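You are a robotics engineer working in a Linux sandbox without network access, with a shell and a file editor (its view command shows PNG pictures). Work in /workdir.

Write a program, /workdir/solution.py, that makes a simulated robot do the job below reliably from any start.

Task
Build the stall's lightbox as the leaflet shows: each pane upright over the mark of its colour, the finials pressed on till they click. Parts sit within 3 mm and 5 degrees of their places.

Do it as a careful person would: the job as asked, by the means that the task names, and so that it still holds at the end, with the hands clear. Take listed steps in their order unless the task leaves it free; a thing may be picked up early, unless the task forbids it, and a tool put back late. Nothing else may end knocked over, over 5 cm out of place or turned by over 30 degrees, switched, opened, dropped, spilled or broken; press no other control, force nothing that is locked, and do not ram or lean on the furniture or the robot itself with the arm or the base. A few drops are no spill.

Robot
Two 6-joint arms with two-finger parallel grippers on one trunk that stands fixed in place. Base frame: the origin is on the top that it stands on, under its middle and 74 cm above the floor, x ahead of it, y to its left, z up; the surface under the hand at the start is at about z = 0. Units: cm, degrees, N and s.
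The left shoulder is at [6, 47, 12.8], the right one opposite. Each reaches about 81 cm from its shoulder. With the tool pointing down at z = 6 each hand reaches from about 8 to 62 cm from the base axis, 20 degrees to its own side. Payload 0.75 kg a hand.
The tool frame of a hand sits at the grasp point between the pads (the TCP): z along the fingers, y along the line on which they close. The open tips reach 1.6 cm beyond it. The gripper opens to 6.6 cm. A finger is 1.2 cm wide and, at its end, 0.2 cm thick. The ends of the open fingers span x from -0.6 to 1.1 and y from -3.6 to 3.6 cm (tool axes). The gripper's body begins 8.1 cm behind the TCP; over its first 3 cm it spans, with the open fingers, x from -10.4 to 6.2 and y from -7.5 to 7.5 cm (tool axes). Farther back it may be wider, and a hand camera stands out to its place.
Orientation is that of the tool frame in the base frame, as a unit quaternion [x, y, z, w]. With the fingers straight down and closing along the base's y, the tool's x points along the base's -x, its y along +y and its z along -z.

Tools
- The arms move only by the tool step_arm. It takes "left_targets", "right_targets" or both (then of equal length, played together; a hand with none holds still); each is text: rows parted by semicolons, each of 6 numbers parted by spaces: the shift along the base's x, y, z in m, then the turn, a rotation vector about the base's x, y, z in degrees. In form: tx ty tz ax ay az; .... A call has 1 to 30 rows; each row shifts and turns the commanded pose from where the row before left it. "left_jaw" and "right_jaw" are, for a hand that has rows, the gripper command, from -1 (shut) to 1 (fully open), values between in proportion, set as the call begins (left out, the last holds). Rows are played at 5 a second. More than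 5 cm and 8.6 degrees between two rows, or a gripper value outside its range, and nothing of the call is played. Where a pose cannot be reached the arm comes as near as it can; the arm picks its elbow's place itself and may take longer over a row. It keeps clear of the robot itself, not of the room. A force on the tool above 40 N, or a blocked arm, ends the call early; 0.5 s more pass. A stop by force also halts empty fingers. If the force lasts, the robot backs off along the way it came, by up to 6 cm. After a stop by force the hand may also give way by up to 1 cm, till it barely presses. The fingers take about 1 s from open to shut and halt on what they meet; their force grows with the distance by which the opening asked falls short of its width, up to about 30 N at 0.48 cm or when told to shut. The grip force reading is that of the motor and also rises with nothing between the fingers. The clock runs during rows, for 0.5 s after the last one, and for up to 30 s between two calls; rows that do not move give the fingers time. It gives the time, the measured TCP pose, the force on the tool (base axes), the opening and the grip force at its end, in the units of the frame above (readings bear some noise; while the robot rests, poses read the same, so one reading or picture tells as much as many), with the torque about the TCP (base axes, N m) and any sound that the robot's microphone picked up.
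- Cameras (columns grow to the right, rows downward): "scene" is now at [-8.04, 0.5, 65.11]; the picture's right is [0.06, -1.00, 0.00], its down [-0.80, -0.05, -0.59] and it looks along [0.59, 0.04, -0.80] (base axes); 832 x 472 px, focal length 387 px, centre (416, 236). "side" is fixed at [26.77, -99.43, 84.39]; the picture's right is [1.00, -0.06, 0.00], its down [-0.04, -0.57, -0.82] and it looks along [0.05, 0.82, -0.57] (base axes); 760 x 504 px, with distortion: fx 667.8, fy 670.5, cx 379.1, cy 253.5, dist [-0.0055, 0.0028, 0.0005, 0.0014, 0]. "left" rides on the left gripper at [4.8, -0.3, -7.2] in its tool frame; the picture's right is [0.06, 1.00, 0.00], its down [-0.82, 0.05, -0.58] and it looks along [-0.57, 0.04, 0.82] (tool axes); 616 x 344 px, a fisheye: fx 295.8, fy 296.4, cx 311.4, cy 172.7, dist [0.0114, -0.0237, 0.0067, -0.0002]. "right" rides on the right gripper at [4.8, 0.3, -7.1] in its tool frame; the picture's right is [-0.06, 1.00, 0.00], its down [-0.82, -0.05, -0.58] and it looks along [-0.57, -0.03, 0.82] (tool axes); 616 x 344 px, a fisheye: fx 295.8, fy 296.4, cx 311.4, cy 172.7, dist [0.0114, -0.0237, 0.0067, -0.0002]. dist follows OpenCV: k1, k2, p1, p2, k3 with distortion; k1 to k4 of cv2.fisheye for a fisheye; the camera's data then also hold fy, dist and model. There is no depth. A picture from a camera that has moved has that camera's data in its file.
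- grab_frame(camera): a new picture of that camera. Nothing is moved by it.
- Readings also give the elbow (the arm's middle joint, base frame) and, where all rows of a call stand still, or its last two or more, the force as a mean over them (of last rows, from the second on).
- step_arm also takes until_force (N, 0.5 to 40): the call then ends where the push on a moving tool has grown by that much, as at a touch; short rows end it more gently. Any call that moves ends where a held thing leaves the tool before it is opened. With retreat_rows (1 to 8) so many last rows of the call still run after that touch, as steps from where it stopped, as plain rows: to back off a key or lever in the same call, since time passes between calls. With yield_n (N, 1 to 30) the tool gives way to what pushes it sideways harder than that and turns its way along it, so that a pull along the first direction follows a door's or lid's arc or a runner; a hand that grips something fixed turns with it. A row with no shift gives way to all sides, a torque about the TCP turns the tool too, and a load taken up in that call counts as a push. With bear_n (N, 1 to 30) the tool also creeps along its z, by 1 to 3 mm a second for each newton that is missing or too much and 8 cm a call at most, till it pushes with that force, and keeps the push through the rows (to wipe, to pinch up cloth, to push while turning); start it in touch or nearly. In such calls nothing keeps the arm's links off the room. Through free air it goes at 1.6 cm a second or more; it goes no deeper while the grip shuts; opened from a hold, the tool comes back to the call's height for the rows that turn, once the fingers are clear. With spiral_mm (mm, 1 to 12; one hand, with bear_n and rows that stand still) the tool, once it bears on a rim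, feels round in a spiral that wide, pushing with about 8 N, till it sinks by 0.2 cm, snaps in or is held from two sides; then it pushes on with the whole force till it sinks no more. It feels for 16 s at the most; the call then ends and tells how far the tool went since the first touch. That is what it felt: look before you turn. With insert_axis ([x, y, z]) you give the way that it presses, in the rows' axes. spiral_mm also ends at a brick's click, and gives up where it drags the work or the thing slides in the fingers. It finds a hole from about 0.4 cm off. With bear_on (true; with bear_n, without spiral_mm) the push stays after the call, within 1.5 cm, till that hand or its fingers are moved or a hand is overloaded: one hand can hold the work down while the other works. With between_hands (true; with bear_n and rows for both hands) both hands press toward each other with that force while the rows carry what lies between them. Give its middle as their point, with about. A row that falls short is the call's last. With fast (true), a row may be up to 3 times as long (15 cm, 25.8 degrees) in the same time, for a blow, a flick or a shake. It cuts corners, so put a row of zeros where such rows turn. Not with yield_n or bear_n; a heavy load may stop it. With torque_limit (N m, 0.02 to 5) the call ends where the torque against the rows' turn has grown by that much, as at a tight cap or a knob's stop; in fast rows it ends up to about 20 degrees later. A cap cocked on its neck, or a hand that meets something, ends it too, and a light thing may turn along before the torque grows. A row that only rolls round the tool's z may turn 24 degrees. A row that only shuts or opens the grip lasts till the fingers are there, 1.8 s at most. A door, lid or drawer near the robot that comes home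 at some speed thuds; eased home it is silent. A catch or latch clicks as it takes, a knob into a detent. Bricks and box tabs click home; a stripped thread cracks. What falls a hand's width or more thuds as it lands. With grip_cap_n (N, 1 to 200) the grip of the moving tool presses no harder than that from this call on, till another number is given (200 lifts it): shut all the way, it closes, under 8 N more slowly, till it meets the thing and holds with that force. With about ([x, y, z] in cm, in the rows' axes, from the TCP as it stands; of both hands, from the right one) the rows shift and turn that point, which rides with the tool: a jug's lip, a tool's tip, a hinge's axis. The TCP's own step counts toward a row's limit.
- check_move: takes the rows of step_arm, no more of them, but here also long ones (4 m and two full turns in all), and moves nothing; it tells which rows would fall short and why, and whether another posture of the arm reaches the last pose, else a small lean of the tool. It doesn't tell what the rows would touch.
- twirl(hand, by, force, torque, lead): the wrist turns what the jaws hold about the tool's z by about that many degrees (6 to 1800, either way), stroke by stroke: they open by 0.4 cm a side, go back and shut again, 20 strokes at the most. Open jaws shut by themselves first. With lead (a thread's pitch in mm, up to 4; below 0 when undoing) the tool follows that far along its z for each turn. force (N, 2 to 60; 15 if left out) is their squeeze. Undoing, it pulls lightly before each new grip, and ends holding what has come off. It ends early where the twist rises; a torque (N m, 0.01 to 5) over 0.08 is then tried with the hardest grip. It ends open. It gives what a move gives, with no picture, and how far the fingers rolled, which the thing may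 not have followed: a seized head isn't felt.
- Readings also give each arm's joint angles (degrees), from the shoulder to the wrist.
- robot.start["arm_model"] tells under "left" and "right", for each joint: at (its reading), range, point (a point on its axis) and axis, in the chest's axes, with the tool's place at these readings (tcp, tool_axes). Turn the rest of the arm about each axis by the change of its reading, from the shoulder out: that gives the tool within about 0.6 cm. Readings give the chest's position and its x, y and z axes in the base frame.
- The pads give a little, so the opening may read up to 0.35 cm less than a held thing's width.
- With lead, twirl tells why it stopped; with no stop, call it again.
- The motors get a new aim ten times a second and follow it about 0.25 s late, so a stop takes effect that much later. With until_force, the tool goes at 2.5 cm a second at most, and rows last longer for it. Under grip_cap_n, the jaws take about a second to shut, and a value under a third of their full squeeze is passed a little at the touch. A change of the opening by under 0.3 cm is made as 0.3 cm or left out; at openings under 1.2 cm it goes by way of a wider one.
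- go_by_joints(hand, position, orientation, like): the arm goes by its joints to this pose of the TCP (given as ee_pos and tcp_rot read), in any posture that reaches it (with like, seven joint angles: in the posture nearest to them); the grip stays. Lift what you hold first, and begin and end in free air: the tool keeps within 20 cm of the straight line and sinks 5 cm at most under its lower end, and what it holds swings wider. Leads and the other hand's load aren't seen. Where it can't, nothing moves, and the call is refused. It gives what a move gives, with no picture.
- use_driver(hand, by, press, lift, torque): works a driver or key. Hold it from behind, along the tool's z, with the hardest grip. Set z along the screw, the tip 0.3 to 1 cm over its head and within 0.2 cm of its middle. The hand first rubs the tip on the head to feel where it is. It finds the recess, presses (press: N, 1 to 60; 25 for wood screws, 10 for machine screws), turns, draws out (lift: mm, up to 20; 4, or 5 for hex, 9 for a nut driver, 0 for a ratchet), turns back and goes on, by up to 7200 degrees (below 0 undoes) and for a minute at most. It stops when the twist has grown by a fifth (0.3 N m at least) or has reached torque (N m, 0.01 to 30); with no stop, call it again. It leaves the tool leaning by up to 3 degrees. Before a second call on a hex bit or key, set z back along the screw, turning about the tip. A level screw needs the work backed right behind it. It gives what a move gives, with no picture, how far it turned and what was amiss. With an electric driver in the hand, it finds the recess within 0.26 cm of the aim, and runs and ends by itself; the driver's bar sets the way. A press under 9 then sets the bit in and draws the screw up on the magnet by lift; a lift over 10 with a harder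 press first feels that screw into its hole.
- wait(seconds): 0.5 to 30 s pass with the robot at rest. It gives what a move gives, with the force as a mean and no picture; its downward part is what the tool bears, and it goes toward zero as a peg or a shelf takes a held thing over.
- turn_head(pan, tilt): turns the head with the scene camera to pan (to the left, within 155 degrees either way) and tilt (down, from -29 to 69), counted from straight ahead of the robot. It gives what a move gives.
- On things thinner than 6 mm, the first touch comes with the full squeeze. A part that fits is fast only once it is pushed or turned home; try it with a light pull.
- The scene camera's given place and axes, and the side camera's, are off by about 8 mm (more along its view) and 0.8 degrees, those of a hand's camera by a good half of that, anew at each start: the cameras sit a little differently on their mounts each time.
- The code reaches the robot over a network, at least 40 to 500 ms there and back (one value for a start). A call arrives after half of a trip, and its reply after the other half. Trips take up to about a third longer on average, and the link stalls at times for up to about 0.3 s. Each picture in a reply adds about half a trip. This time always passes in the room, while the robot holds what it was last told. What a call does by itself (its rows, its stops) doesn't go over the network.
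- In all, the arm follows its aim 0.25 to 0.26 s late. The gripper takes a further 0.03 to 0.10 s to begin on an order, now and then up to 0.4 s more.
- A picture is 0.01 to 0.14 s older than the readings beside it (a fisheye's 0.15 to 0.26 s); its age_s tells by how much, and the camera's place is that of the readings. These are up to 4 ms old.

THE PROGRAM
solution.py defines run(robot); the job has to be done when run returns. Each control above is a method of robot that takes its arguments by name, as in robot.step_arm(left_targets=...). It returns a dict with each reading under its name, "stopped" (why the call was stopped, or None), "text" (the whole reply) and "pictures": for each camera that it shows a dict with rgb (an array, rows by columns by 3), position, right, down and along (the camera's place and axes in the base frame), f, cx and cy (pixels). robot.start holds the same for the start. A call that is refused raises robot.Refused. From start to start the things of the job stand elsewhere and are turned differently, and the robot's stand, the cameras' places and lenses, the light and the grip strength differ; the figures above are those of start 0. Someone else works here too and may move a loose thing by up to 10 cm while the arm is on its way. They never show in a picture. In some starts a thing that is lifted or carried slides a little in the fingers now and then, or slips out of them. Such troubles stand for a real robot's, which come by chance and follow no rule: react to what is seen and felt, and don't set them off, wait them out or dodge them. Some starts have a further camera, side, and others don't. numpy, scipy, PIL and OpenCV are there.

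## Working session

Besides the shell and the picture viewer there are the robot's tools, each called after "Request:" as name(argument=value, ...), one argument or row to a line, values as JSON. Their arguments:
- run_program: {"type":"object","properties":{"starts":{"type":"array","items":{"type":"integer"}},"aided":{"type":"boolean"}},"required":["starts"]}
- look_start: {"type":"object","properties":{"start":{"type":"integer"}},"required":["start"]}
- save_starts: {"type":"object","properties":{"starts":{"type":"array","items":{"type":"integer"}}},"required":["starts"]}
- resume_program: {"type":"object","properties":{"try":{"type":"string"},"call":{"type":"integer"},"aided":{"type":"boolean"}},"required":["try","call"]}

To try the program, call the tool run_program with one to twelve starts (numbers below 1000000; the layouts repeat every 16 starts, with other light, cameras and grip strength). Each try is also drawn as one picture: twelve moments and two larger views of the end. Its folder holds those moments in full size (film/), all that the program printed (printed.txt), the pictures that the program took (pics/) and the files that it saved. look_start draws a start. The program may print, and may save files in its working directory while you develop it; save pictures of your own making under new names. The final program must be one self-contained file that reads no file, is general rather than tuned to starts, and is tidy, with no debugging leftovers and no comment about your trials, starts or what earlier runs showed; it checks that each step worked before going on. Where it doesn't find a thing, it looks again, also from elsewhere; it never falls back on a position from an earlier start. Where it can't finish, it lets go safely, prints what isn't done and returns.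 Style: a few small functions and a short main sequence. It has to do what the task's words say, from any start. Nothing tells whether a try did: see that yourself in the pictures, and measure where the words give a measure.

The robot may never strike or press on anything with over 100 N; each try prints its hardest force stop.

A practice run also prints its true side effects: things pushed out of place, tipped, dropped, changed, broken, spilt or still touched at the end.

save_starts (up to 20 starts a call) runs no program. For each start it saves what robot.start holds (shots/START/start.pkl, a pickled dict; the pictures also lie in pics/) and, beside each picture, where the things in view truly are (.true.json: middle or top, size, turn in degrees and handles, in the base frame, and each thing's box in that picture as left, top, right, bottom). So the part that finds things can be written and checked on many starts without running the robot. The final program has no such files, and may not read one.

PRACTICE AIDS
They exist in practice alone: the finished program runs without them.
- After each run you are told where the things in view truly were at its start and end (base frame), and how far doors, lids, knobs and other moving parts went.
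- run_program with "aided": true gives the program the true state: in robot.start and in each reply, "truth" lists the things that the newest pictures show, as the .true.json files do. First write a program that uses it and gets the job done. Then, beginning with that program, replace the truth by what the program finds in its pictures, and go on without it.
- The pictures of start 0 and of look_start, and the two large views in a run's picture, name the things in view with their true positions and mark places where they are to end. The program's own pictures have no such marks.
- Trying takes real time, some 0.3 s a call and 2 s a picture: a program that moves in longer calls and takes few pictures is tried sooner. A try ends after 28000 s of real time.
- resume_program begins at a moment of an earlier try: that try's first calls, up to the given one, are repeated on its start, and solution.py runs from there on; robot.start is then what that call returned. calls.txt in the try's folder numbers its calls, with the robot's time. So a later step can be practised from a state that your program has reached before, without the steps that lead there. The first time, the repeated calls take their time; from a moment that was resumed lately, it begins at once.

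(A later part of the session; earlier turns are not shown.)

```bash
cd /workdir; cat src/e_bench.py src/f_survey.py
```

```text
# ---------------------------------------------------------------- the workbench

MARGIN = 2.5


class Bench:
    """Both arms and all that is known of the things round them."""

    def __init__(self, robot):
        self.robot = robot
        self.arms = [Arm(robot, name) for name in SIDES]
        self.arms[0].partner, self.arms[1].partner = self.arms[::-1]
        self.plinth, self.parts, self.posts, self.fixtures = Plinth(), [], {}, [UNKNOWN]
        self.head = np.eye(4)
        self.random = np.random.default_rng(0)

    def body(self, arm, q=None):
        """The arm's spheres as rows of x, y, z and radius."""
        centres, radii = arm.balls(arm.q if q is None else q)
        return np.c_[centres.reshape(-1, 3), np.tile(radii, len(centres))]

    def obstacles(self, *but):
        parts = [box for part in self.parts if part not in but for box in part.boxes()]
        return FLOOR + FURNITURE + [(self.arms[0].foot() @ MAST[0], MAST[1])] + self.fixtures + parts

    def room(self, arm, postures, boxes, gap=None, load=None, balls=None, margin=0.0):
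        """For each posture, the distance from the arm and its load to the nearest box or sphere.

        The margin swells all of the arm but its fingers.
        """
        centres, radii = arm.balls(postures, gap, load)
        radii = radii + margin * (radii >= 1.5)
        free = box_distance(centres, boxes).min(2)
        if balls is not None:
            free = np.minimum(free, (cdist(centres.reshape(-1, 3), balls[:, :3]) - balls[:, 3] - 1.5).min(1).reshape(free.shape))
        return (free - radii).min(1)

    def apart(self, arm, postures, other_postures, gap):
        """The least distance between the arm and its partner, each in any of its postures."""
        (a, radii), (b, _) = arm.balls(postures, gap), arm.partner.balls(other_postures, gap)
        return min((cdist(p, r) - radii - radii[:, None]).min() for p in a for r in b)

    def route(self, arm, goal):
        """Corners of a way from the arm's aim to a posture that keeps clear of everything, or None."""
        if slack(goal) < 0:
            return None
        boxes, balls = self.obstacles(arm.held), self.body(arm.partner)
        load = arm.held.balls(arm.grip) if arm.held else None
        ends = np.array([arm.aim, goal])
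        at_ends, tips = self.room(arm, ends, boxes, load=load, balls=balls), arm.tool(ends)[:, :3, 3]

        def free(a, b):
            way = np.linspace(a, b, int((np.abs(b - a) * [1, 1, 1, 0.4, 0.4, 0.25]).sum() / 3) + 3)
            for part in (way[len(way) // 2::5], way):
                near_end = at_ends - 0.3 + 0.2 * cdist(arm.tool(part)[:, :3, 3], tips)
                if (self.room(arm, part, boxes, load=load, balls=balls) < np.minimum(near_end.min(1), MARGIN)).any():
                    return False
            return True

        def length(way):
            return (np.abs(np.diff(way, axis=0)) * [1, 1, 1, 0.6, 0.6, 0.6]).max(1).sum()

        if free(*ends):
            return [goal]
        trees = [[ends[:1]], [ends[1:]]]
        for attempt in range(500):
            own, far = trees[attempt % 2], trees[1 - attempt % 2]
            way = own[self.random.integers(len(own)) // 2]
            toward = way[-1] + self.random.uniform(0, 0.7) * (far[0][0] - way[-1]) * self.random.uniform(0, 1, 6)
            via = toward + self.random.normal([0, -5, 0, 0, 0, 0], [7, 9, 12, 10, 12, 10]) * self.random.uniform(0.4, 2)
            via = np.clip(via, *JOINT_RANGE.T)
            if free(way[-1], via):
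                own.append(np.vstack([way, via]))
                for back in sorted(far, key=lambda w: length(np.vstack([w, via])))[:3]:
                    if free(via, back[-1]):
                        whole = list(np.vstack([own[-1], back[::-1]])[::1 - 2 * (attempt % 2)])
                        for k in range(len(whole) - 2, 0, -1):
                            if free(whole[k - 1], whole[k + 1]):
                                del whole[k]
                        return whole[1:]
        return None

    def make_way(self, arm, postures):
        """Parks the other arm if it stands near any of these postures."""
        load = arm.held.balls(arm.grip) if arm.held else None
        if self.room(arm, postures, [block(1, 1, -99, -98)], OPEN, load, self.body(arm.partner)).min() < 2:
            self.park(arm.partner)

    def travel(self, arm, goal, **options):
        way = self.route(arm, goal)
        if way is None and not arm.partner.held and not self.parked(arm.partner):
            self.park(arm.partner)
            way = self.route(arm, goal)
        if way is None:
            raise Trouble('no free way for the %s arm' % arm.name)
        arm.follow(way, **options)

    def rest_posture(self, arm):
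        return joints(arm.side, shift(30, 47 * arm.side, 28) @ DOWN)

    def parked(self, arm):
        return np.abs(arm.aim - self.rest_posture(arm)).max() < 2

    def park(self, arm):
        if not self.parked(arm):
            way = self.route(arm, self.rest_posture(arm))
            if way is None:
                raise Trouble('the %s arm cannot get clear' % arm.name)
            arm.follow(way, opening=None if arm.held else OPEN)

    def look(self, arm):
        """A picture of the arm's camera."""
        picture = self.robot.grab_frame(camera=arm.name)['pictures'][arm.name]
        view = View(picture, arm.tool() @ arm.mount(), np.r_[[0.25] * 3, [0.6] * 3], arm)
        view.balls = self.body(arm.partner)
        view.cover_fingers(arm.mount(), arm.gap)
        if arm.gap > OPEN - 0.2:
            arm.open_view = copy.copy(view)
        return view

    def visible(self, arm, postures, points, boxes):
        """Which share of the points the camera of an open hand would see from each posture."""
        view, shares = copy.copy(arm.open_view), []
        view.balls = self.body(arm.partner)
        for view.pose in arm.tool(postures) @ arm.mount():
            shares.append(view.shows(points, boxes).mean())
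        return np.array(shares)

    def overview(self):
        """A picture of the scene camera, its pose fitted to the plinth once that is known."""
        picture = self.robot.grab_frame(camera='scene')['pictures']['scene']
        view = View(picture, self.head @ camera_pose(picture), np.r_[0.8, 0.8, 0.8, 0.8, 0.8, 0.8])
        view.balls = np.vstack([self.body(arm) for arm in self.arms])
        return view

    def viewpoints(self, arm, target, distances, elevations, aside=10):
        """Postures in which the arm's camera looks at a point and the arm is clear of things."""
        stands = np.array([turn(0, -90 - e) @ shift(z=-d) @ turn(2, roll) @ turn(0, -aside)
                           for e in elevations for d in distances for roll in range(0, 360, 45)])
        cameras = shift(*target) @ turn(2, np.arange(0, 360, 12.0))[:, None] @ stands
        q = arm.posture(cameras.reshape(-1, 4, 4) @ inv(arm.mount()))
        q = q[slack(q) > 4]
        return q[self.room(arm, q, self.obstacles(), OPEN) > 2] if len(q) else q

    def look_at(self, points, direction, distances=(20, 26, 32)):
        """A picture of these points from about this direction, by the free hand that sees them best."""
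        target, boxes = points.mean(0), [box for part in self.parts for box in part.boxes()]
        elevation, options = 90 - angle(direction, Z), []
        for arm in (arm for arm in self.arms if not arm.held):
            q = self.viewpoints(arm, target, distances, np.minimum(elevation + np.array([-12, 0, 12]), 85), 14)
            rays = (arm.tool(q) @ arm.mount())[:, :3, 3] - target
            cost = (norm(rays, axis=1) / 15 + angle(rays, direction) / 25 + 2 / slack(q) + np.abs(q - arm.aim).max(1) / 200
                    - 4 * self.visible(arm, q, points, boxes) + self.random.uniform(0, 0.3, len(q)))
            options += [(c, arm, posture) for c, posture in zip(cost, q)]
        for _, arm, posture in sorted(options, key=lambda option: option[0])[:6]:
            try:
                self.make_way(arm, posture[None])
                self.travel(arm, posture, opening=OPEN)
            except Trouble:
                continue
            view = self.look(arm)
            adjust([view], [self.plinth], self.parts)
            return view
        raise Trouble('no camera gets a view of the spot')


# ---------------------------------------------------------------- finding things

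def patches(view, paint, z, step=0.25, extent=(30, 60)):
    """Connected patches of a paint, as seen on level z: an array of x and y for each, largest first."""
    cells = grid(step, *extent, 0) + [0, 0, z]
    pixels = view.pixels(cells)
    mask = (sample(view.painted(paint), pixels) > 0.5) & view.frames(pixels)
    count, labels = cv2.connectedComponents(np.uint8(mask).reshape(2 * int(extent[0] / step) + 1, -1))
    return sorted((cells[labels.ravel() == k, :2] for k in range(1, count)), key=len, reverse=True)


def square_pose(patch):
    """Pose of the smallest rectangle round a patch, turned by at most 45 degrees."""
    centre, _, yaw = cv2.minAreaRect(np.float32(patch))
    return shift(*centre) @ turn(2, (yaw + 45) % 90 - 45)


def find_plinth(bench):
    """Sets the plinth's frame from a scene picture."""
    view = bench.overview()
    view.pose, view.spread = shift(-35) @ view.pose, np.full(6, 1e-4)
    candidates = []
    for patch in patches(view, 'red', PLINTH_TOP)[:5]:
        plinth = Plinth()
        plinth.pose, plinth.spread = square_pose(patch), np.r_[2, 2, 2, 0.01, 0.01, 5]
        search([view], plinth, [], np.vstack([np.diag([1.2, 1.2, 0, 0, 0, 2]), np.r_[1.5 * view.pose[:3, 2], 0, 0, 0]]), (0.5, 0.3, 0.25))
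        adjust([view], [plinth], reaches=(3, 2))
        candidates.append(plinth)
    best = max(candidates, key=lambda p: p.support, default=None)
    if best is None or best.fit < 0.4:
        raise Trouble('the plinth is not in view')
    bench.head = inv(best.pose) @ shift(-35)
    # What lifts the plinth off the table is the camera's error along its view, which the arms do not share.
    for arm in bench.arms:
        arm.base = inv(shift(*-view.pose[:3, 2] * best.pose[2, 3] / view.pose[2, 2]) @ best.pose) @ shift(-35)


def sight_plinth(bench, view):
    """Keeps a camera pose that was fitted to the plinth, for the calibration of its arm."""
    if bench.plinth.support > 60 and bench.plinth.fit > 0.6:
        view.arm.sightings.append((view.arm.q, view.pose, view.doubt))
        calibrate(view.arm)
        return True
    return False


def sight_fingers(arm, view):
    own = copy.copy(view)
    own.pose, own.spread, own.balls, own.fingers = np.eye(4), np.full(6, 1e-4), np.zeros((0, 4)), 0 * view.fingers
    tips = Fingertips(inv(arm.nominal_mount), arm.gap)
    search([own], tips, [], np.diag([0.5, 0.5, 1, 0, 0, 0]), (0.3, 0.2, 0.12))
    adjust([own], [tips], reaches=(8, 4, 2))
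    if tips.fit > 0.7:
        arm.finger_sightings = [(tips.pose, tips.doubt)]


def calibrate_on_plinth(bench, arm):
    """Shows the plinth to the arm's camera from postures that differ widely, and returns these views."""
    options = bench.viewpoints(arm, (0, 0, PLINTH_TOP), (26, 29, 32), (45, 55, 65, 75), 14)
    options = options[bench.room(arm, options, FLOOR, balls=bench.body(arm.partner)) > 5]
    been, views = [arm.aim], []
    for _ in range(8):
        apart = cdist(options * [2, 1, 1, 1, 1, 1], np.array(been) * [2, 1, 1, 1, 1, 1])
        been.append(options[(np.minimum(apart.min(1), 70) - 0.3 * apart[:, -1]).argmax() if been[1:] else apart.argmin()])
        bench.travel(arm, been[-1])
        view = bench.look(arm)
        seems = Plinth()
        search([view], seems, [], np.diag([1.5, 1.5, 0, 0, 0, 2]), (0.5, 0.4, 0.3))
        view.pose, view.spread = inv(seems.pose) @ view.pose, np.r_[1, 1, 1, 3, 3, 3]
        adjust([view], [bench.plinth], reaches=(8, 5, 3, 2))
        sight_fingers(arm, view)
        if sight_plinth(bench, view):
            views.append(view)
        if len(views) >= 4 and arm.finger_sightings:
            return views
    raise Trouble('the %s camera could not be calibrated' % arm.name)


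def tour(bench):
    """Pictures from above of all the room in which parts may lie."""
    views = []
    for x, y in ((3, -27), (-12, -15), (3, 27), (-12, 15)):
        views.append(bench.look_at(grid(4, 8, 12, 0) + [x, y, 2], [-0.3, 0, 1], (27, 32)))
    for arm in bench.arms:
        if not arm.held:
            bench.park(arm)
    return views + [bench.overview()]


# Points in a part that show one paint from most sides; the first is looked for first.
SIGNS = {
    'roof': [((0, 0, 4.2), 'brass')] + [((x, y, 0.6), 'red') for x in (-6.6, 0, 6.6) for y in (-6.6, 6.6)],
    'pane': [((0, y, z), None) for z in (11.9, 7, 2.6) for y in (-4.6, 4.6)],
    'post': [((x, x, z), 'wood') for z in (8, 4, 13) for x in (-0.5, 0.5)] + [((0, 0, 15), 'brass')],
    'candle': [((0, 0, 5.5), 'flame')],
    'finial': [((0, 0, 1.2), 'brass')],
}
KIT = [('roof', None, 1)] + [('pane', colour, 1) for colour in COLOURS] + [('post', None, 4), ('candle', None, 1), ('finial', None, 4)]


def lying(kind):
    return shift(z=WIDTH[kind] / 2) @ turn(1, 90)


def ground(points):
    """The height of the table, the board or the plinth under each point."""
    x, y = np.abs(points[:, :2]).T
    return np.select([np.maximum(x, y) < PLINTH_HALF, (x < BOARD_HALF[0]) & (y < BOARD_HALF[1])], [PLINTH_TOP, BOARD_TOP])


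def paint_at(views, points, paint):
    """How well the views that frame each point agree that it has this paint."""
    total, count = 0, 0.7
    for view in views:
        pixels = view.pixels(points)
        weight = view.frames(pixels)
        total, count = total + weight * sample(view.painted(paint, 1.5), pixels), count + weight
    return total / count


def sharpest(views, points, boxes, count=5):
    """The views that show these points largest."""
    size = [view.shows(points, boxes).mean() * view.focal[0] / norm(points.mean(0) - view.eye) for view in views]
    return [views[k] for k in np.argsort(size)[::-1][:count] if size[k] > 0]


def hunches(bench, views, kind, colour, count):
    """Where the paint suggests such a part: for each of the likeliest spots, the poses that it may have there."""
    signs = [(np.array(point, float), paint or colour) for point, paint in SIGNS[kind]]
    cells, poses = grid(0.5, 27, 52, 0) - 6 * X, []
    cells[:, 2] = ground(cells)
    taken = bench.plinth.boxes() + [box for part in bench.parts for box in part.boxes()]
    for attitude in [np.eye(4)] + [lying(kind)] * (kind != 'roof'):
        anchor = apply(attitude, signs[0][0])
        spots = cells[np.argsort(-paint_at(views, cells + anchor[2] * Z, signs[0][1]))[:500]]
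        spots = spots[box_distance(spots + anchor[2] * Z, taken).min(1) > 0.4]
        turned = turn(2, np.arange(0, 360, 15.0 if signs[1:] else 30.0)) @ shift(*-anchor[:2]) @ attitude
        poses.append((nudge(np.c_[spots, 0 * spots])[:, None] @ turned).reshape(-1, 4, 4))
    poses = np.vstack(poses)
    score = np.mean([paint_at(views, apply(poses, [point])[:, 0], paint) for point, paint in signs], axis=0)
    middles = apply(poses, [np.mean([point for point, _ in signs], axis=0)])[:, 0]
    for _ in range(count):
        best = score.argmax()
        if score[best] < 0.15:
            return
        apart = norm(middles - middles[best], axis=1)
        yield poses[np.flatnonzero((apart < 0.2) & (score > score[best] - 0.01))]
        score[apart < 1.8] = 0


def pin_down(bench, views, kind, colour, poses):
    """The part, fitted to the views from the best of these poses; `standing` tells how well it stands out."""
    others, part = [bench.plinth] + bench.parts, Part(kind, poses[0], colour)
    views = sharpest(views, np.vstack([cuboid(box) for box in part.boxes()]), [box for other in others for box in other.boxes()])
    scores = [contrast(views, Part(kind, pose, colour), others, pose[None], 0.3)[0] for pose in poses]
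    part.pose, part.spread = poses[np.argmax(scores)], np.r_[0.4, 0.4, 0.2, 4, 4, 10]
    search(views, part, others, swings(part, [0.4, 0.4, 0.2, 3, 3, 10]), (0.5, 0.3, 0.2))
    adjust([copy.copy(view) for view in views], [part], others, (4, 2))
    part.standing = contrast(views, part, others, part.pose[None], 0.3)[0]
    return part


def swings(part, sizes):
    """Shifts of these sizes along x, y and z, and turns round them about the part's middle."""
    lever = part.pose[:3, 3] - part.boxes()[0][0][:3, 3]
    return np.block([[np.eye(3), np.zeros((3, 3))], [np.cross(np.radians(np.eye(3)), lever), np.eye(3)]]) * np.c_[sizes]
```

```bash
cd /workdir; cat src/g_plan.py src/h_handle.py
```

```text
# ---------------------------------------------------------------- choosing a hand and a grasp

def grasps(points, azimuths, tilts, depth, cost, skews=(0,)):
    """Tool poses in a part's frame that pinch it at these points, and what it costs to place it so.

    A skewed grasp serves only to move a part that lies in a tight spot.
    """
    rows = list(itertools.product(points, skews, azimuths, tilts))
    return (np.array([shift(*p) @ turn(0, s) @ turn(2, a) @ turn(1, t) @ DOWN @ shift(-PAD, 0, -depth) for p, s, a, t in rows]),
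            np.array([np.inf if s else cost(p, abs(t)) for p, s, _, t in rows]))


def up_to(limit):
    return range(-limit, limit + 1, 10)


ROUND = range(0, 360, 20)
GRASPS = {
    'candle': grasps([(0, 0, 3)], ROUND, up_to(70), 0.3, lambda p, t: t / 40),
    'post': grasps([(0, 0, z) for z in (5, 7, 9, 11, 13)], range(0, 360, 90), up_to(90), 0.3, lambda p, t: p[2] / 8 + t / 80),
    'pane': grasps([(0, y, z) for y in (-3.2, -1.6, 0, 1.6, 3.2) for z in (10, 11.3)], (90, 270), up_to(80), 0.2,
                   lambda p, t: abs(p[1]) / 5 + t / 60),
    'roof': grasps([(0, 0, 4.3)], ROUND, up_to(40), 0.6, lambda p, t: t / 20),
    'finial': grasps([(0, 0, 1.2)], (0, 180), up_to(140), 1.1, lambda p, t: abs(t - 50) / 40 + max(t - 90, 0), (0, -25, 25, 90)),
}
ASTRIDE, STRADDLE = grasps([(0, 0, 2.3)], ROUND, up_to(30), 1.65, lambda p, t: t / 15), 0.8
# For each kind: the opening to reach for it, the turns that leave it the same,
# and how far over its joint it arrives.
OPENING = {'candle': 6.4, 'post': 3.4, 'pane': 2.2, 'roof': 4.6, 'finial': 3.2}
SYMMETRY = {'candle': ROUND, 'post': (0,), 'pane': (0, 180), 'roof': range(0, 360, 90), 'finial': ROUND}
HOVER = {'candle': 1.5, 'post': 1.5, 'pane': PIN + 1, 'roof': 1.5, 'finial': 1.5}
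BACK, LIFT, LET_GO = shift(z=-6), shift(z=3.5), 1.4
DETOUR = 1.5

# A place for a part: `entry` is how far over it the part first meets what takes it, and
# `corners` are the posts that it goes onto or between.
Place = collections.namedtuple('Place', 'kind colour pose entry corners')
# `early` is how far over the goal a pane is let go, to slide down its grooves. Without a place, the
# part is only set down at the goal. With `giver`, a grasp and a pose, the other hand brings it first.
Plan = collections.namedtuple('Plan', 'cost arm part grasp place goal early giver', defaults=(0, None))


def rate(bench, arm, part, stations, gaps):
    """The cost of each row of tool poses that one arm is to pass through; infinite where it cannot."""
    q = arm.posture(np.stack(stations, 1))
    spare = slack(q).min(1)
    cost = np.where((spare > 2.5) & (np.abs(np.diff(q, axis=1)).max((1, 2)) < 45), 4 / spare, np.inf)
    boxes, tightest = bench.obstacles(part), np.full(len(q), 9.0)
    for k, gap in enumerate(gaps):
        good = np.flatnonzero(np.isfinite(cost))
        if len(good):
            floor, room = (bench.room(arm, q[good, k], some, gap, margin=0.6) for some in (FLOOR, boxes[len(FLOOR):]))
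            cost[good[(room <= 0) | (floor < -0.1)]] = np.inf
            tightest[good] = np.minimum(tightest[good], np.abs(room))
    return cost + 1 / (tightest + 0.4)


def rate_picks(bench, arm, part, poses):
    """The cost of each grasp with which the arm may take the part at each of these poses: (poses, grasps)."""
    grasp = GRASPS[part.kind][0]
    clear = (box_distance(apply(grasp, HAND_BALLS[:, :3]), BLOCKS[part.kind]).min(2) - HAND_BALLS[:, 3]).min(1) > 0.5
    at = (np.array(poses)[:, None] @ grasp).reshape(-1, 4, 4)
    cost = rate(bench, arm, part, [at, at @ BACK, LIFT @ at], (OPENING[part.kind], OPEN, WIDTH[part.kind]))
    return np.where(clear, cost.reshape(len(poses), -1), np.inf)


def placings(bench, arm, part, places):
    """For each grasp, the best plan to bring the part, held so, into one of the places."""
    grasp, cost = GRASPS[part.kind]
    width, options, costs = WIDTH[part.kind], [], []
    for place in places:
        for spin, early in itertools.product(SYMMETRY[part.kind], (0, 1, 2, 3) if part.kind == 'pane' else (0,)):
            at = place.pose @ turn(2, spin) @ grasp
            heights = (place.entry + HOVER[part.kind], early, (place.entry + early) / 2)
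            costs.append(cost + early / 2 + rate(bench, arm, part, [shift(z=z) @ at for z in heights] + [shift(z=early) @ at @ BACK],
                                                 (width, width + LET_GO, width, width + LET_GO)))
            options.append((place, place.pose @ turn(2, spin), early))
    return [Plan(c.min(), arm, part, G, *options[c.argmin()]) for G, c in zip(grasp, np.transpose(costs))]


def handover(bench, part, pick_costs, endings):
    """The best plan in which one hand picks the part up and passes it to the hand that places it."""
    taker, grasp = endings[0].arm, GRASPS[part.kind][0]
    giver, balls = taker.partner, hand_balls(OPENING[part.kind])
    middle = BLOCKS[part.kind][0][0]
    meetings = np.array([shift(x, y, z) @ turn(2, yaw) @ turn(0, lean) @ inv(middle) for x in (-16, -8) for y in (-12, 0, 12)
                         for z in (20, 28) for yaw in range(0, 360, 30) for lean in (-40, 0, 40)])
    meetings = meetings[[(box_distance(apply(T, part.balls(np.eye(4))[:, :3]), bench.obstacles(part))).min() > 4 for T in meetings]]
    pairs = []
    for ending in sorted(endings, key=lambda plan: plan.cost)[:30]:
        for k in np.argsort(pick_costs)[:150]:
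            apart = (cdist(apply(grasp[k], balls[:, :3]), apply(ending.grasp, balls[:, :3])) - balls[:, 3] - balls[:, 3:]).min()
            if apart > 1:
                pairs.append((ending.cost + pick_costs[k] + 1 / apart, k, ending))
    best = Plan(np.inf, *[None] * 5)
    for cost, k, ending in sorted(pairs, key=lambda pair: pair[0])[:25]:
        holds = ((giver, meetings @ grasp[k]), (taker, meetings @ ending.grasp))
        total = cost + DETOUR + sum(rate(bench, arm, part, [at, at @ BACK], (OPEN, OPEN)) - 0.3 for arm, at in holds)
        for m in np.argsort(total)[:5]:
            q = [arm.posture(np.array([at[m], at[m] @ BACK])) for arm, at in holds]
            if total[m] < best.cost and bench.apart(giver, *q, OPENING[part.kind]) > 0.8:
                best = ending._replace(cost=total[m], giver=(grasp[k], meetings[m]))
    return best


def set_down(bench, part, pick_costs, endings):
    """The best plan to set the part down, as it lies, on a free spot from which it can be placed."""
    level = shift(z=BOARD_TOP) @ resting(part)
    spots = np.array([shift(x, y) @ turn(2, yaw) @ level for x in (-13, -6, 1) for y in range(-24, 25, 6) for yaw in range(0, 360, 30)])
    reach = norm(part.balls(np.eye(4))[:, :2], axis=1).max() + 3.5
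    spots = spots[box_distance(spots[:, :3, 3] + Z, bench.obstacles(part)[len(FLOOR):]).min(1) > reach]
    best = Plan(np.inf, *[None] * 5)
    if len(spots):
        there = {arm: rate_picks(bench, arm, part, spots) for arm in bench.arms}
        onward = np.min([(there[arm] + [plan.cost for plan in endings[arm]]).min(1) for arm in bench.arms], axis=0)
        for arm in bench.arms:
            total = pick_costs[arm] + np.isinf(GRASPS[part.kind][1]) + there[arm] + onward[:, None] + DETOUR
            s, g = np.unravel_index(total.argmin(), total.shape)
            if total[s, g] < best.cost:
                best = Plan(total[s, g], arm, part, GRASPS[part.kind][0][g], None, spots[s])
    return best


def resting(part):
    """The pose in which the part stands or lies on a level top at z = 0."""
    if part.pose[2, 2] > 0.7:
        return np.eye(4)
    return shift(z=WIDTH[part.kind] / 2) @ turn(1, 90)


def choose(bench, parts, places):
    """The best plan that takes one of these like parts to one of these places, or nearer to it."""
    found = []
    for part in parts:
        if part is parts[0]:
            endings = {arm: placings(bench, arm, part, places) for arm in bench.arms}
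        endings = {arm: [plan._replace(part=part) for plan in endings[arm]] for arm in bench.arms}
        picks = {arm: rate_picks(bench, arm, part, [part.pose])[0] for arm in bench.arms}
        direct = min((plan._replace(cost=plan.cost + cost) for arm in bench.arms for plan, cost in zip(endings[arm], picks[arm])),
                     key=lambda plan: plan.cost)
        found.append((direct, picks, endings))
    options = [direct for direct, _, _ in found]
    floor = min(plan.cost for arm in bench.arms for plan in found[0][2][arm])
    if min(plan.cost for plan in options) > floor + DETOUR + 1:
        for direct, picks, endings in found:
            if direct.part.kind in ('pane', 'post'):
                options += [handover(bench, direct.part, picks[arm.partner], endings[arm]) for arm in bench.arms]
            else:
                options.append(set_down(bench, direct.part, picks, endings))
    best = min(options, key=lambda plan: plan.cost)
    if not np.isfinite(best.cost):
        raise Trouble('no hand can bring the %s to its place' % parts[0])
    return best


# ---------------------------------------------------------------- taking and placing a part

FIXED = np.full(6, 1e-4)


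def slips(arm, part):
    """Likely moves of a held part: it can slide between the pads, and swing about the line on which they close."""
    tool = arm.tool()
    swing = np.r_[np.cross(np.radians(tool[:3, 1]), part.pose[:3, 3] - tool[:3, 3]), tool[:3, 1]]
    return np.vstack([np.c_[(tool[:3, :3] * [0.6, 0.15, 0.6]).T, np.zeros((3, 3))], 7 * swing])


def sight(bench, arm, part):
    """Fits a part to a new picture of the camera whose hand is to take it."""
    giver, others = arm.partner, [bench.plinth] + bench.parts
    views = [bench.look(arm)]
    if giver.held is part:
        views.append(bench.overview())
        adjust(views[1:], [bench.plinth], bench.parts)
    for view in views:
        view.spread = FIXED
    search(views, part, others, slips(giver, part) if giver.held is part else np.diag([0.5, 0.5, 0.05, 0, 0, 3]))
    part.spread = np.r_[0.3, 0.3, 0.1, 1, 1, 3]
    adjust(views, [part], others)
    if part.fit < 0.5 or part.support < 15:
        raise Trouble('the %s is not where it was' % part)
    if giver.held is part:
        giver.grip = inv(giver.tool()) @ part.pose


def check_grip(arm):
    if abs(arm.gap - WIDTH[arm.held.kind] + 0.1) > min(0.6, 0.5 * WIDTH[arm.held.kind]):
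        part, arm.held = arm.held, None
        raise Trouble('the %s is not in the fingers' % part)


def seize(bench, arm, part, grasp):
    """Closes the fingers on a part that is loose, or held out by the other hand."""
    bench.travel(arm, arm.posture(part.pose @ grasp @ BACK), opening=OPEN)
    sight(bench, arm, part)
    at = part.pose @ grasp
    arm.creep(at @ shift(z=-3), opening=OPENING[part.kind])
    arm.creep(at @ shift(z=-0.8))
    arm.settle(at, within=0.12)
    arm.jaws(0)
    # The fingers centre the part and square it to their pads.
    slip = unnudge(inv(arm.tool()) @ part.pose @ grasp) * [1, 0, 1, 0, 1, 0]
    arm.held, arm.grip = part, nudge(slip) @ inv(grasp)
    check_grip(arm)


def pick(bench, arm, part, grasp):
    at = part.pose @ grasp
    bench.make_way(arm, arm.posture(np.array([at @ BACK, at, LIFT @ at])))
    seize(bench, arm, part, grasp)
    arm.creep(LIFT @ arm.tool())
    check_grip(arm)


def carry(bench, arm, pose, *later):
    """Brings the held part to a pose, with the other arm clear of that and of the later ones."""
    postures = arm.posture(np.array([pose, *later]) @ inv(arm.grip))
    bench.make_way(arm, postures)
    bench.travel(arm, postures[0])
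    check_grip(arm)


def fetch(bench, plan):
    """Gets the part into the hand that is to place it."""
    if plan.giver is None:
        return pick(bench, plan.arm, plan.part, plan.grasp)
    giver, (grasp, meeting) = plan.arm.partner, plan.giver
    pick(bench, giver, plan.part, grasp)
    carry(bench, giver, meeting)
    seize(bench, plan.arm, plan.part, plan.grasp)
    let_go(bench, giver)
    check_grip(plan.arm)


class Watch:
    """The free arm's camera, looking at a joint from two sides while the other arm works on it."""

    def __init__(self, bench, plan):
        self.bench, self.part, self.arm, self.free = bench, plan.part, plan.arm, plan.arm.partner
        arm, free, entry = self.arm, self.free, plan.place.entry
        half = BLOCKS[self.part.kind][0][1]
        foot = np.array([[x, y, 0.2] for x in (-half[0], half[0]) for y in (-half[1], half[1])])
        joint = apply(shift(z=entry) @ plan.goal, np.vstack([foot, foot + 1.5 * Z]))
        around = np.vstack([apply(shift(z=entry) @ plan.goal, foot + 2 * half[2] * Z), joint[:4] * [1.3, 1.3, 0] + 4 * Z])
        target, at = joint.mean(0), shift(z=plan.early) @ plan.goal @ inv(arm.grip)
        sweep = np.vstack([bench.body(arm), bench.body(arm, arm.posture(np.array([at, at @ BACK])))])
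        best = 35 if target[2] < 10 else 14
        q = bench.viewpoints(free, target, (15, 19, 24, 30), best + np.array([-12, 0, 12, 26]), 12)
        q = q[bench.room(free, q, bench.obstacles(), OPEN, balls=sweep) > 1]
        if not len(q):
            raise Trouble('the place of the %s cannot be seen' % self.part)
        rays, boxes = (free.tool(q) @ free.mount())[:, :3, 3] - target, bench.obstacles(self.part)
        cost = (norm(rays, axis=1) / 15 + 2 / slack(q) + np.abs(np.degrees(np.arcsin(unit(rays)[:, 2])) - best) / 35
                - 3 * bench.visible(free, q, joint, boxes) - bench.visible(free, q, around, boxes))
        level = unit(rays[:, :2])
        self.postures, self.pairs = q, cost + cost[:, None] + 3 * (level @ level.T) ** 4 + cdist(q, q, 'chebyshev') / 150
        self.move_on(self.pairs.min(1) + np.abs(q - free.aim).max(1) / 300)

    def move_on(self, costs):
        """Takes the camera to the cheapest station that it can get to."""
        for k in np.argsort(costs)[:12]:
            way = self.bench.route(self.free, self.postures[k])
            if way is not None:
                self.station = k
                return self.free.follow(way, opening=OPEN)
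            self.pairs[:, k] += 1
        raise Trouble('the place of the %s cannot be seen' % self.part)

    def views(self):
        bench, arm = self.bench, self.arm
        first, then = bench.look(self.free), arm.tool()
        self.move_on(self.pairs[self.station])
        views = [first, bench.look(self.free)]
        if arm.held:
            first.carried = {arm.held: arm.tool() @ inv(then)}
        return views + ([] if self.part.kind == 'pane' else [bench.look(arm)])

    def measure(self):
        """Fits the part, the posts and the cameras to new pictures."""
        bench, part, views = self.bench, self.part, self.views()
        posts = [p for p in bench.posts.values() if p is not part]
        for post in posts:
            post.spread = np.r_[0.04, 0.04, 0.02, 1, 1, 1]
        search(views, part, bench.parts, slips(self.arm, part))
        part.spread = np.r_[0.3, 0.3, 0.3, 2, 2, 2]
        adjust(views, [bench.plinth, part] + posts, bench.parts, (8, 4, 2))
        return part.fit > 0.4 and part.support > 20

    def measure_load(self):
        arm = self.arm
        check_grip(arm)
        if not (self.measure() or self.measure()):
            raise Trouble('the %s cannot be made out in the fingers' % self.part)
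        arm.grip = inv(arm.tool()) @ arm.held.pose


def pin_tops(poses):
    return np.array([apply(T, [0, 0, TENON + POST_BODY + 1]) @ [1, 1j, 0] for T in poses])


def leaning(bench, plan):
    """The goal, moved along with the tops of the posts that take the part."""
    if not plan.place.corners:
        return plan.goal
    should = pin_tops([CORNERS[k] for k in plan.place.corners])
    are = pin_tops([bench.posts[k].pose for k in plan.place.corners])
    spin = np.angle(((are - are.mean()) * (should - should.mean()).conj()).sum(), deg=True)
    off = are.mean() - should.mean()
    return moved(plan.goal, [off.real, off.imag, 0, 0, 0, spin])


def splay(bench, plan):
    """How far the two posts of a pane stand wider apart at their tops than they should."""
    a, b = pin_tops([bench.posts[k].pose for k in plan.place.corners])
    return abs(a - b) - 2 * PITCH


def enter(bench, plan, watch):
    """Touches down lightly, a little elsewhere each time, till the part sinks into its joint."""
    arm, hover, misses = plan.arm, HOVER[plan.part.kind], 0
    for _ in range(16):
        watch.measure_load()
        mouth = shift(z=plan.place.entry) @ leaning(bench, plan)
        off = gap_between(mouth, arm.held.pose)
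        near = norm(off[:2]) < 0.5 and norm(off[3:5]) < (12 if plan.part.kind == 'finial' and off[2] < 0 else 3.5)
        if near and off[2] < -0.35:
            return
        if off[2] < (0.2 if near else hover - 0.8):
            arm.creep(shift(z=(0.4 if near else hover - 0.5) - off[2]) @ arm.tool(), learn=0)
        if not near or off[2] > 1:
            arm.settle(shift(z=hover - 0.6) @ mouth @ inv(arm.grip), arm.grip, 0.15)
            arm.creep(shift(z=0.5) @ mouth @ inv(arm.grip))
            continue
        aside = 0.05 * np.sqrt(max(misses - 1, 0)) * np.array([np.cos(2.4 * misses), np.sin(2.4 * misses)])
        over = shift(*aside, 0.25) @ mouth @ inv(arm.grip)
        arm.settle(over, arm.grip)
        arm.creep(shift(z=-0.95) @ over, learn=0)
        if arm.tool()[2, 3] > over[2, 3] - 0.5:
            arm.creep(shift(z=0.7) @ arm.tool(), learn=0)
        misses += 1
    raise Trouble('the %s does not go in' % plan.part)


def slide(plan, start, end, goal):
    """Moves a part that is in its joint from one height over its goal to another, in short steps."""
    for height in np.linspace(start, end, int(abs(end - start) / 1.1) + 2)[1:]:
        plan.arm.creep(shift(z=height) @ goal @ inv(plan.arm.grip), learn=0.5 * (height > 0))


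def insert(bench, plan, watch):
    arm, entry = plan.arm, plan.place.entry
    for _ in range(4):
        enter(bench, plan, watch)
        if plan.part.kind != 'pane':
            return slide(plan, entry - 0.7, 0.3 if plan.part.kind == 'finial' else -0.3, leaning(bench, plan))
        slide(plan, entry - 0.7, 5, plan.goal)
        watch.measure()
        print('splay', splay(bench, plan))
        if splay(bench, plan) < 0.45:
            return slide(plan, 5, plan.early or -0.3, plan.goal)
        slide(plan, 5, entry + HOVER['pane'], plan.goal)
    raise Trouble('the %s does not stay in its grooves' % plan.part)


def bear_down(arm):
    """Pushes down harder and harder, keeping the tool over its spot, till something clicks."""
    bias, below = arm.bias, shift(z=-1.1) @ arm.tool()
    for _ in range(16):
        arm.creep(below, learn=0.8)
        print('press', arm.force, gap_between(below, arm.tool()), arm.gap, tru(DBG['bench'],DBG['part']))
        if 'click' in arm.text or arm.force[2] > 34:
            break
    clicked, arm.bias = 'click' in arm.text, bias
    return clicked


def press(bench, part):
    """Sets the nearly shut fingertips astride a finial's point and presses it home."""
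    grasp, cost = ASTRIDE
    at = part.pose @ grasp
    costs = [cost + rate(bench, arm, part, [at, shift(z=-0.5) @ at, at @ BACK], (STRADDLE, STRADDLE, OPEN)) for arm in bench.arms]
    k, g = np.unravel_index(np.argmin(costs), np.shape(costs))
    arm = bench.arms[k]
    print('presser', arm.name, angle(at[g][:3,2],-Z), heading(at[g][:3,2]), costs[k][g])
    bench.make_way(arm, arm.posture(np.array([at[g], at[g] @ BACK])))
    bench.travel(arm, arm.posture(at[g] @ BACK), opening=OPEN)
    point = apply(part.pose, 2.3 * Z)
    sight(bench, arm, part)
    at = shift(*apply(part.pose, 2.3 * Z) - point) @ at[g]
    arm.creep(shift(z=1.8) @ at, opening=STRADDLE)
    arm.settle(shift(z=0.6) @ at)
    arm.creep(at, learn=0)
    clicked = bear_down(arm)
    arm.creep(shift(z=1.5) @ arm.tool(), learn=0)
    arm.creep(arm.tool() @ BACK, learn=0)
    return clicked


def let_go(bench, arm):
    arm.creep(arm.tool(), learn=0)
    arm.jaws(min(OPEN, arm.gap + LET_GO))
    arm.held = None
    arm.creep(arm.tool() @ BACK, learn=0)


def put_down(bench, plan):
    arm = plan.arm
    carry(bench, arm, LIFT @ plan.goal, plan.goal)
    arm.creep(shift(z=0.7) @ plan.goal @ inv(arm.grip))
    arm.creep(shift(z=-0.2) @ plan.goal @ inv(arm.grip), learn=0)
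    let_go(bench, arm)
    plan.part.pose = plan.goal


def fit_part(bench, plan):
    arm, part, place = plan.arm, plan.part, plan.place
    fetch(bench, plan)
    if place is None:
        return put_down(bench, plan)
    carry(bench, arm, shift(z=place.entry + HOVER[part.kind]) @ plan.goal, plan.goal)
    watch = Watch(bench, plan)
    insert(bench, plan, watch)
    let_go(bench, arm)
    part.pose = plan.goal
    if part.kind == 'finial':
        part.pose = shift(z=0.4) @ plan.goal
        DBG['part']=part
        watch.measure()
        keep(bench,'press',plan)
        print('click', press(bench, part))
    seen = watch.measure()
    print(part, 'seen', seen, gap_between(plan.goal, part.pose))
    part.placed = True
    if part.kind == 'post':
        bench.posts[[np.allclose(T, place.pose) for T in CORNERS].index(True)] = part
```

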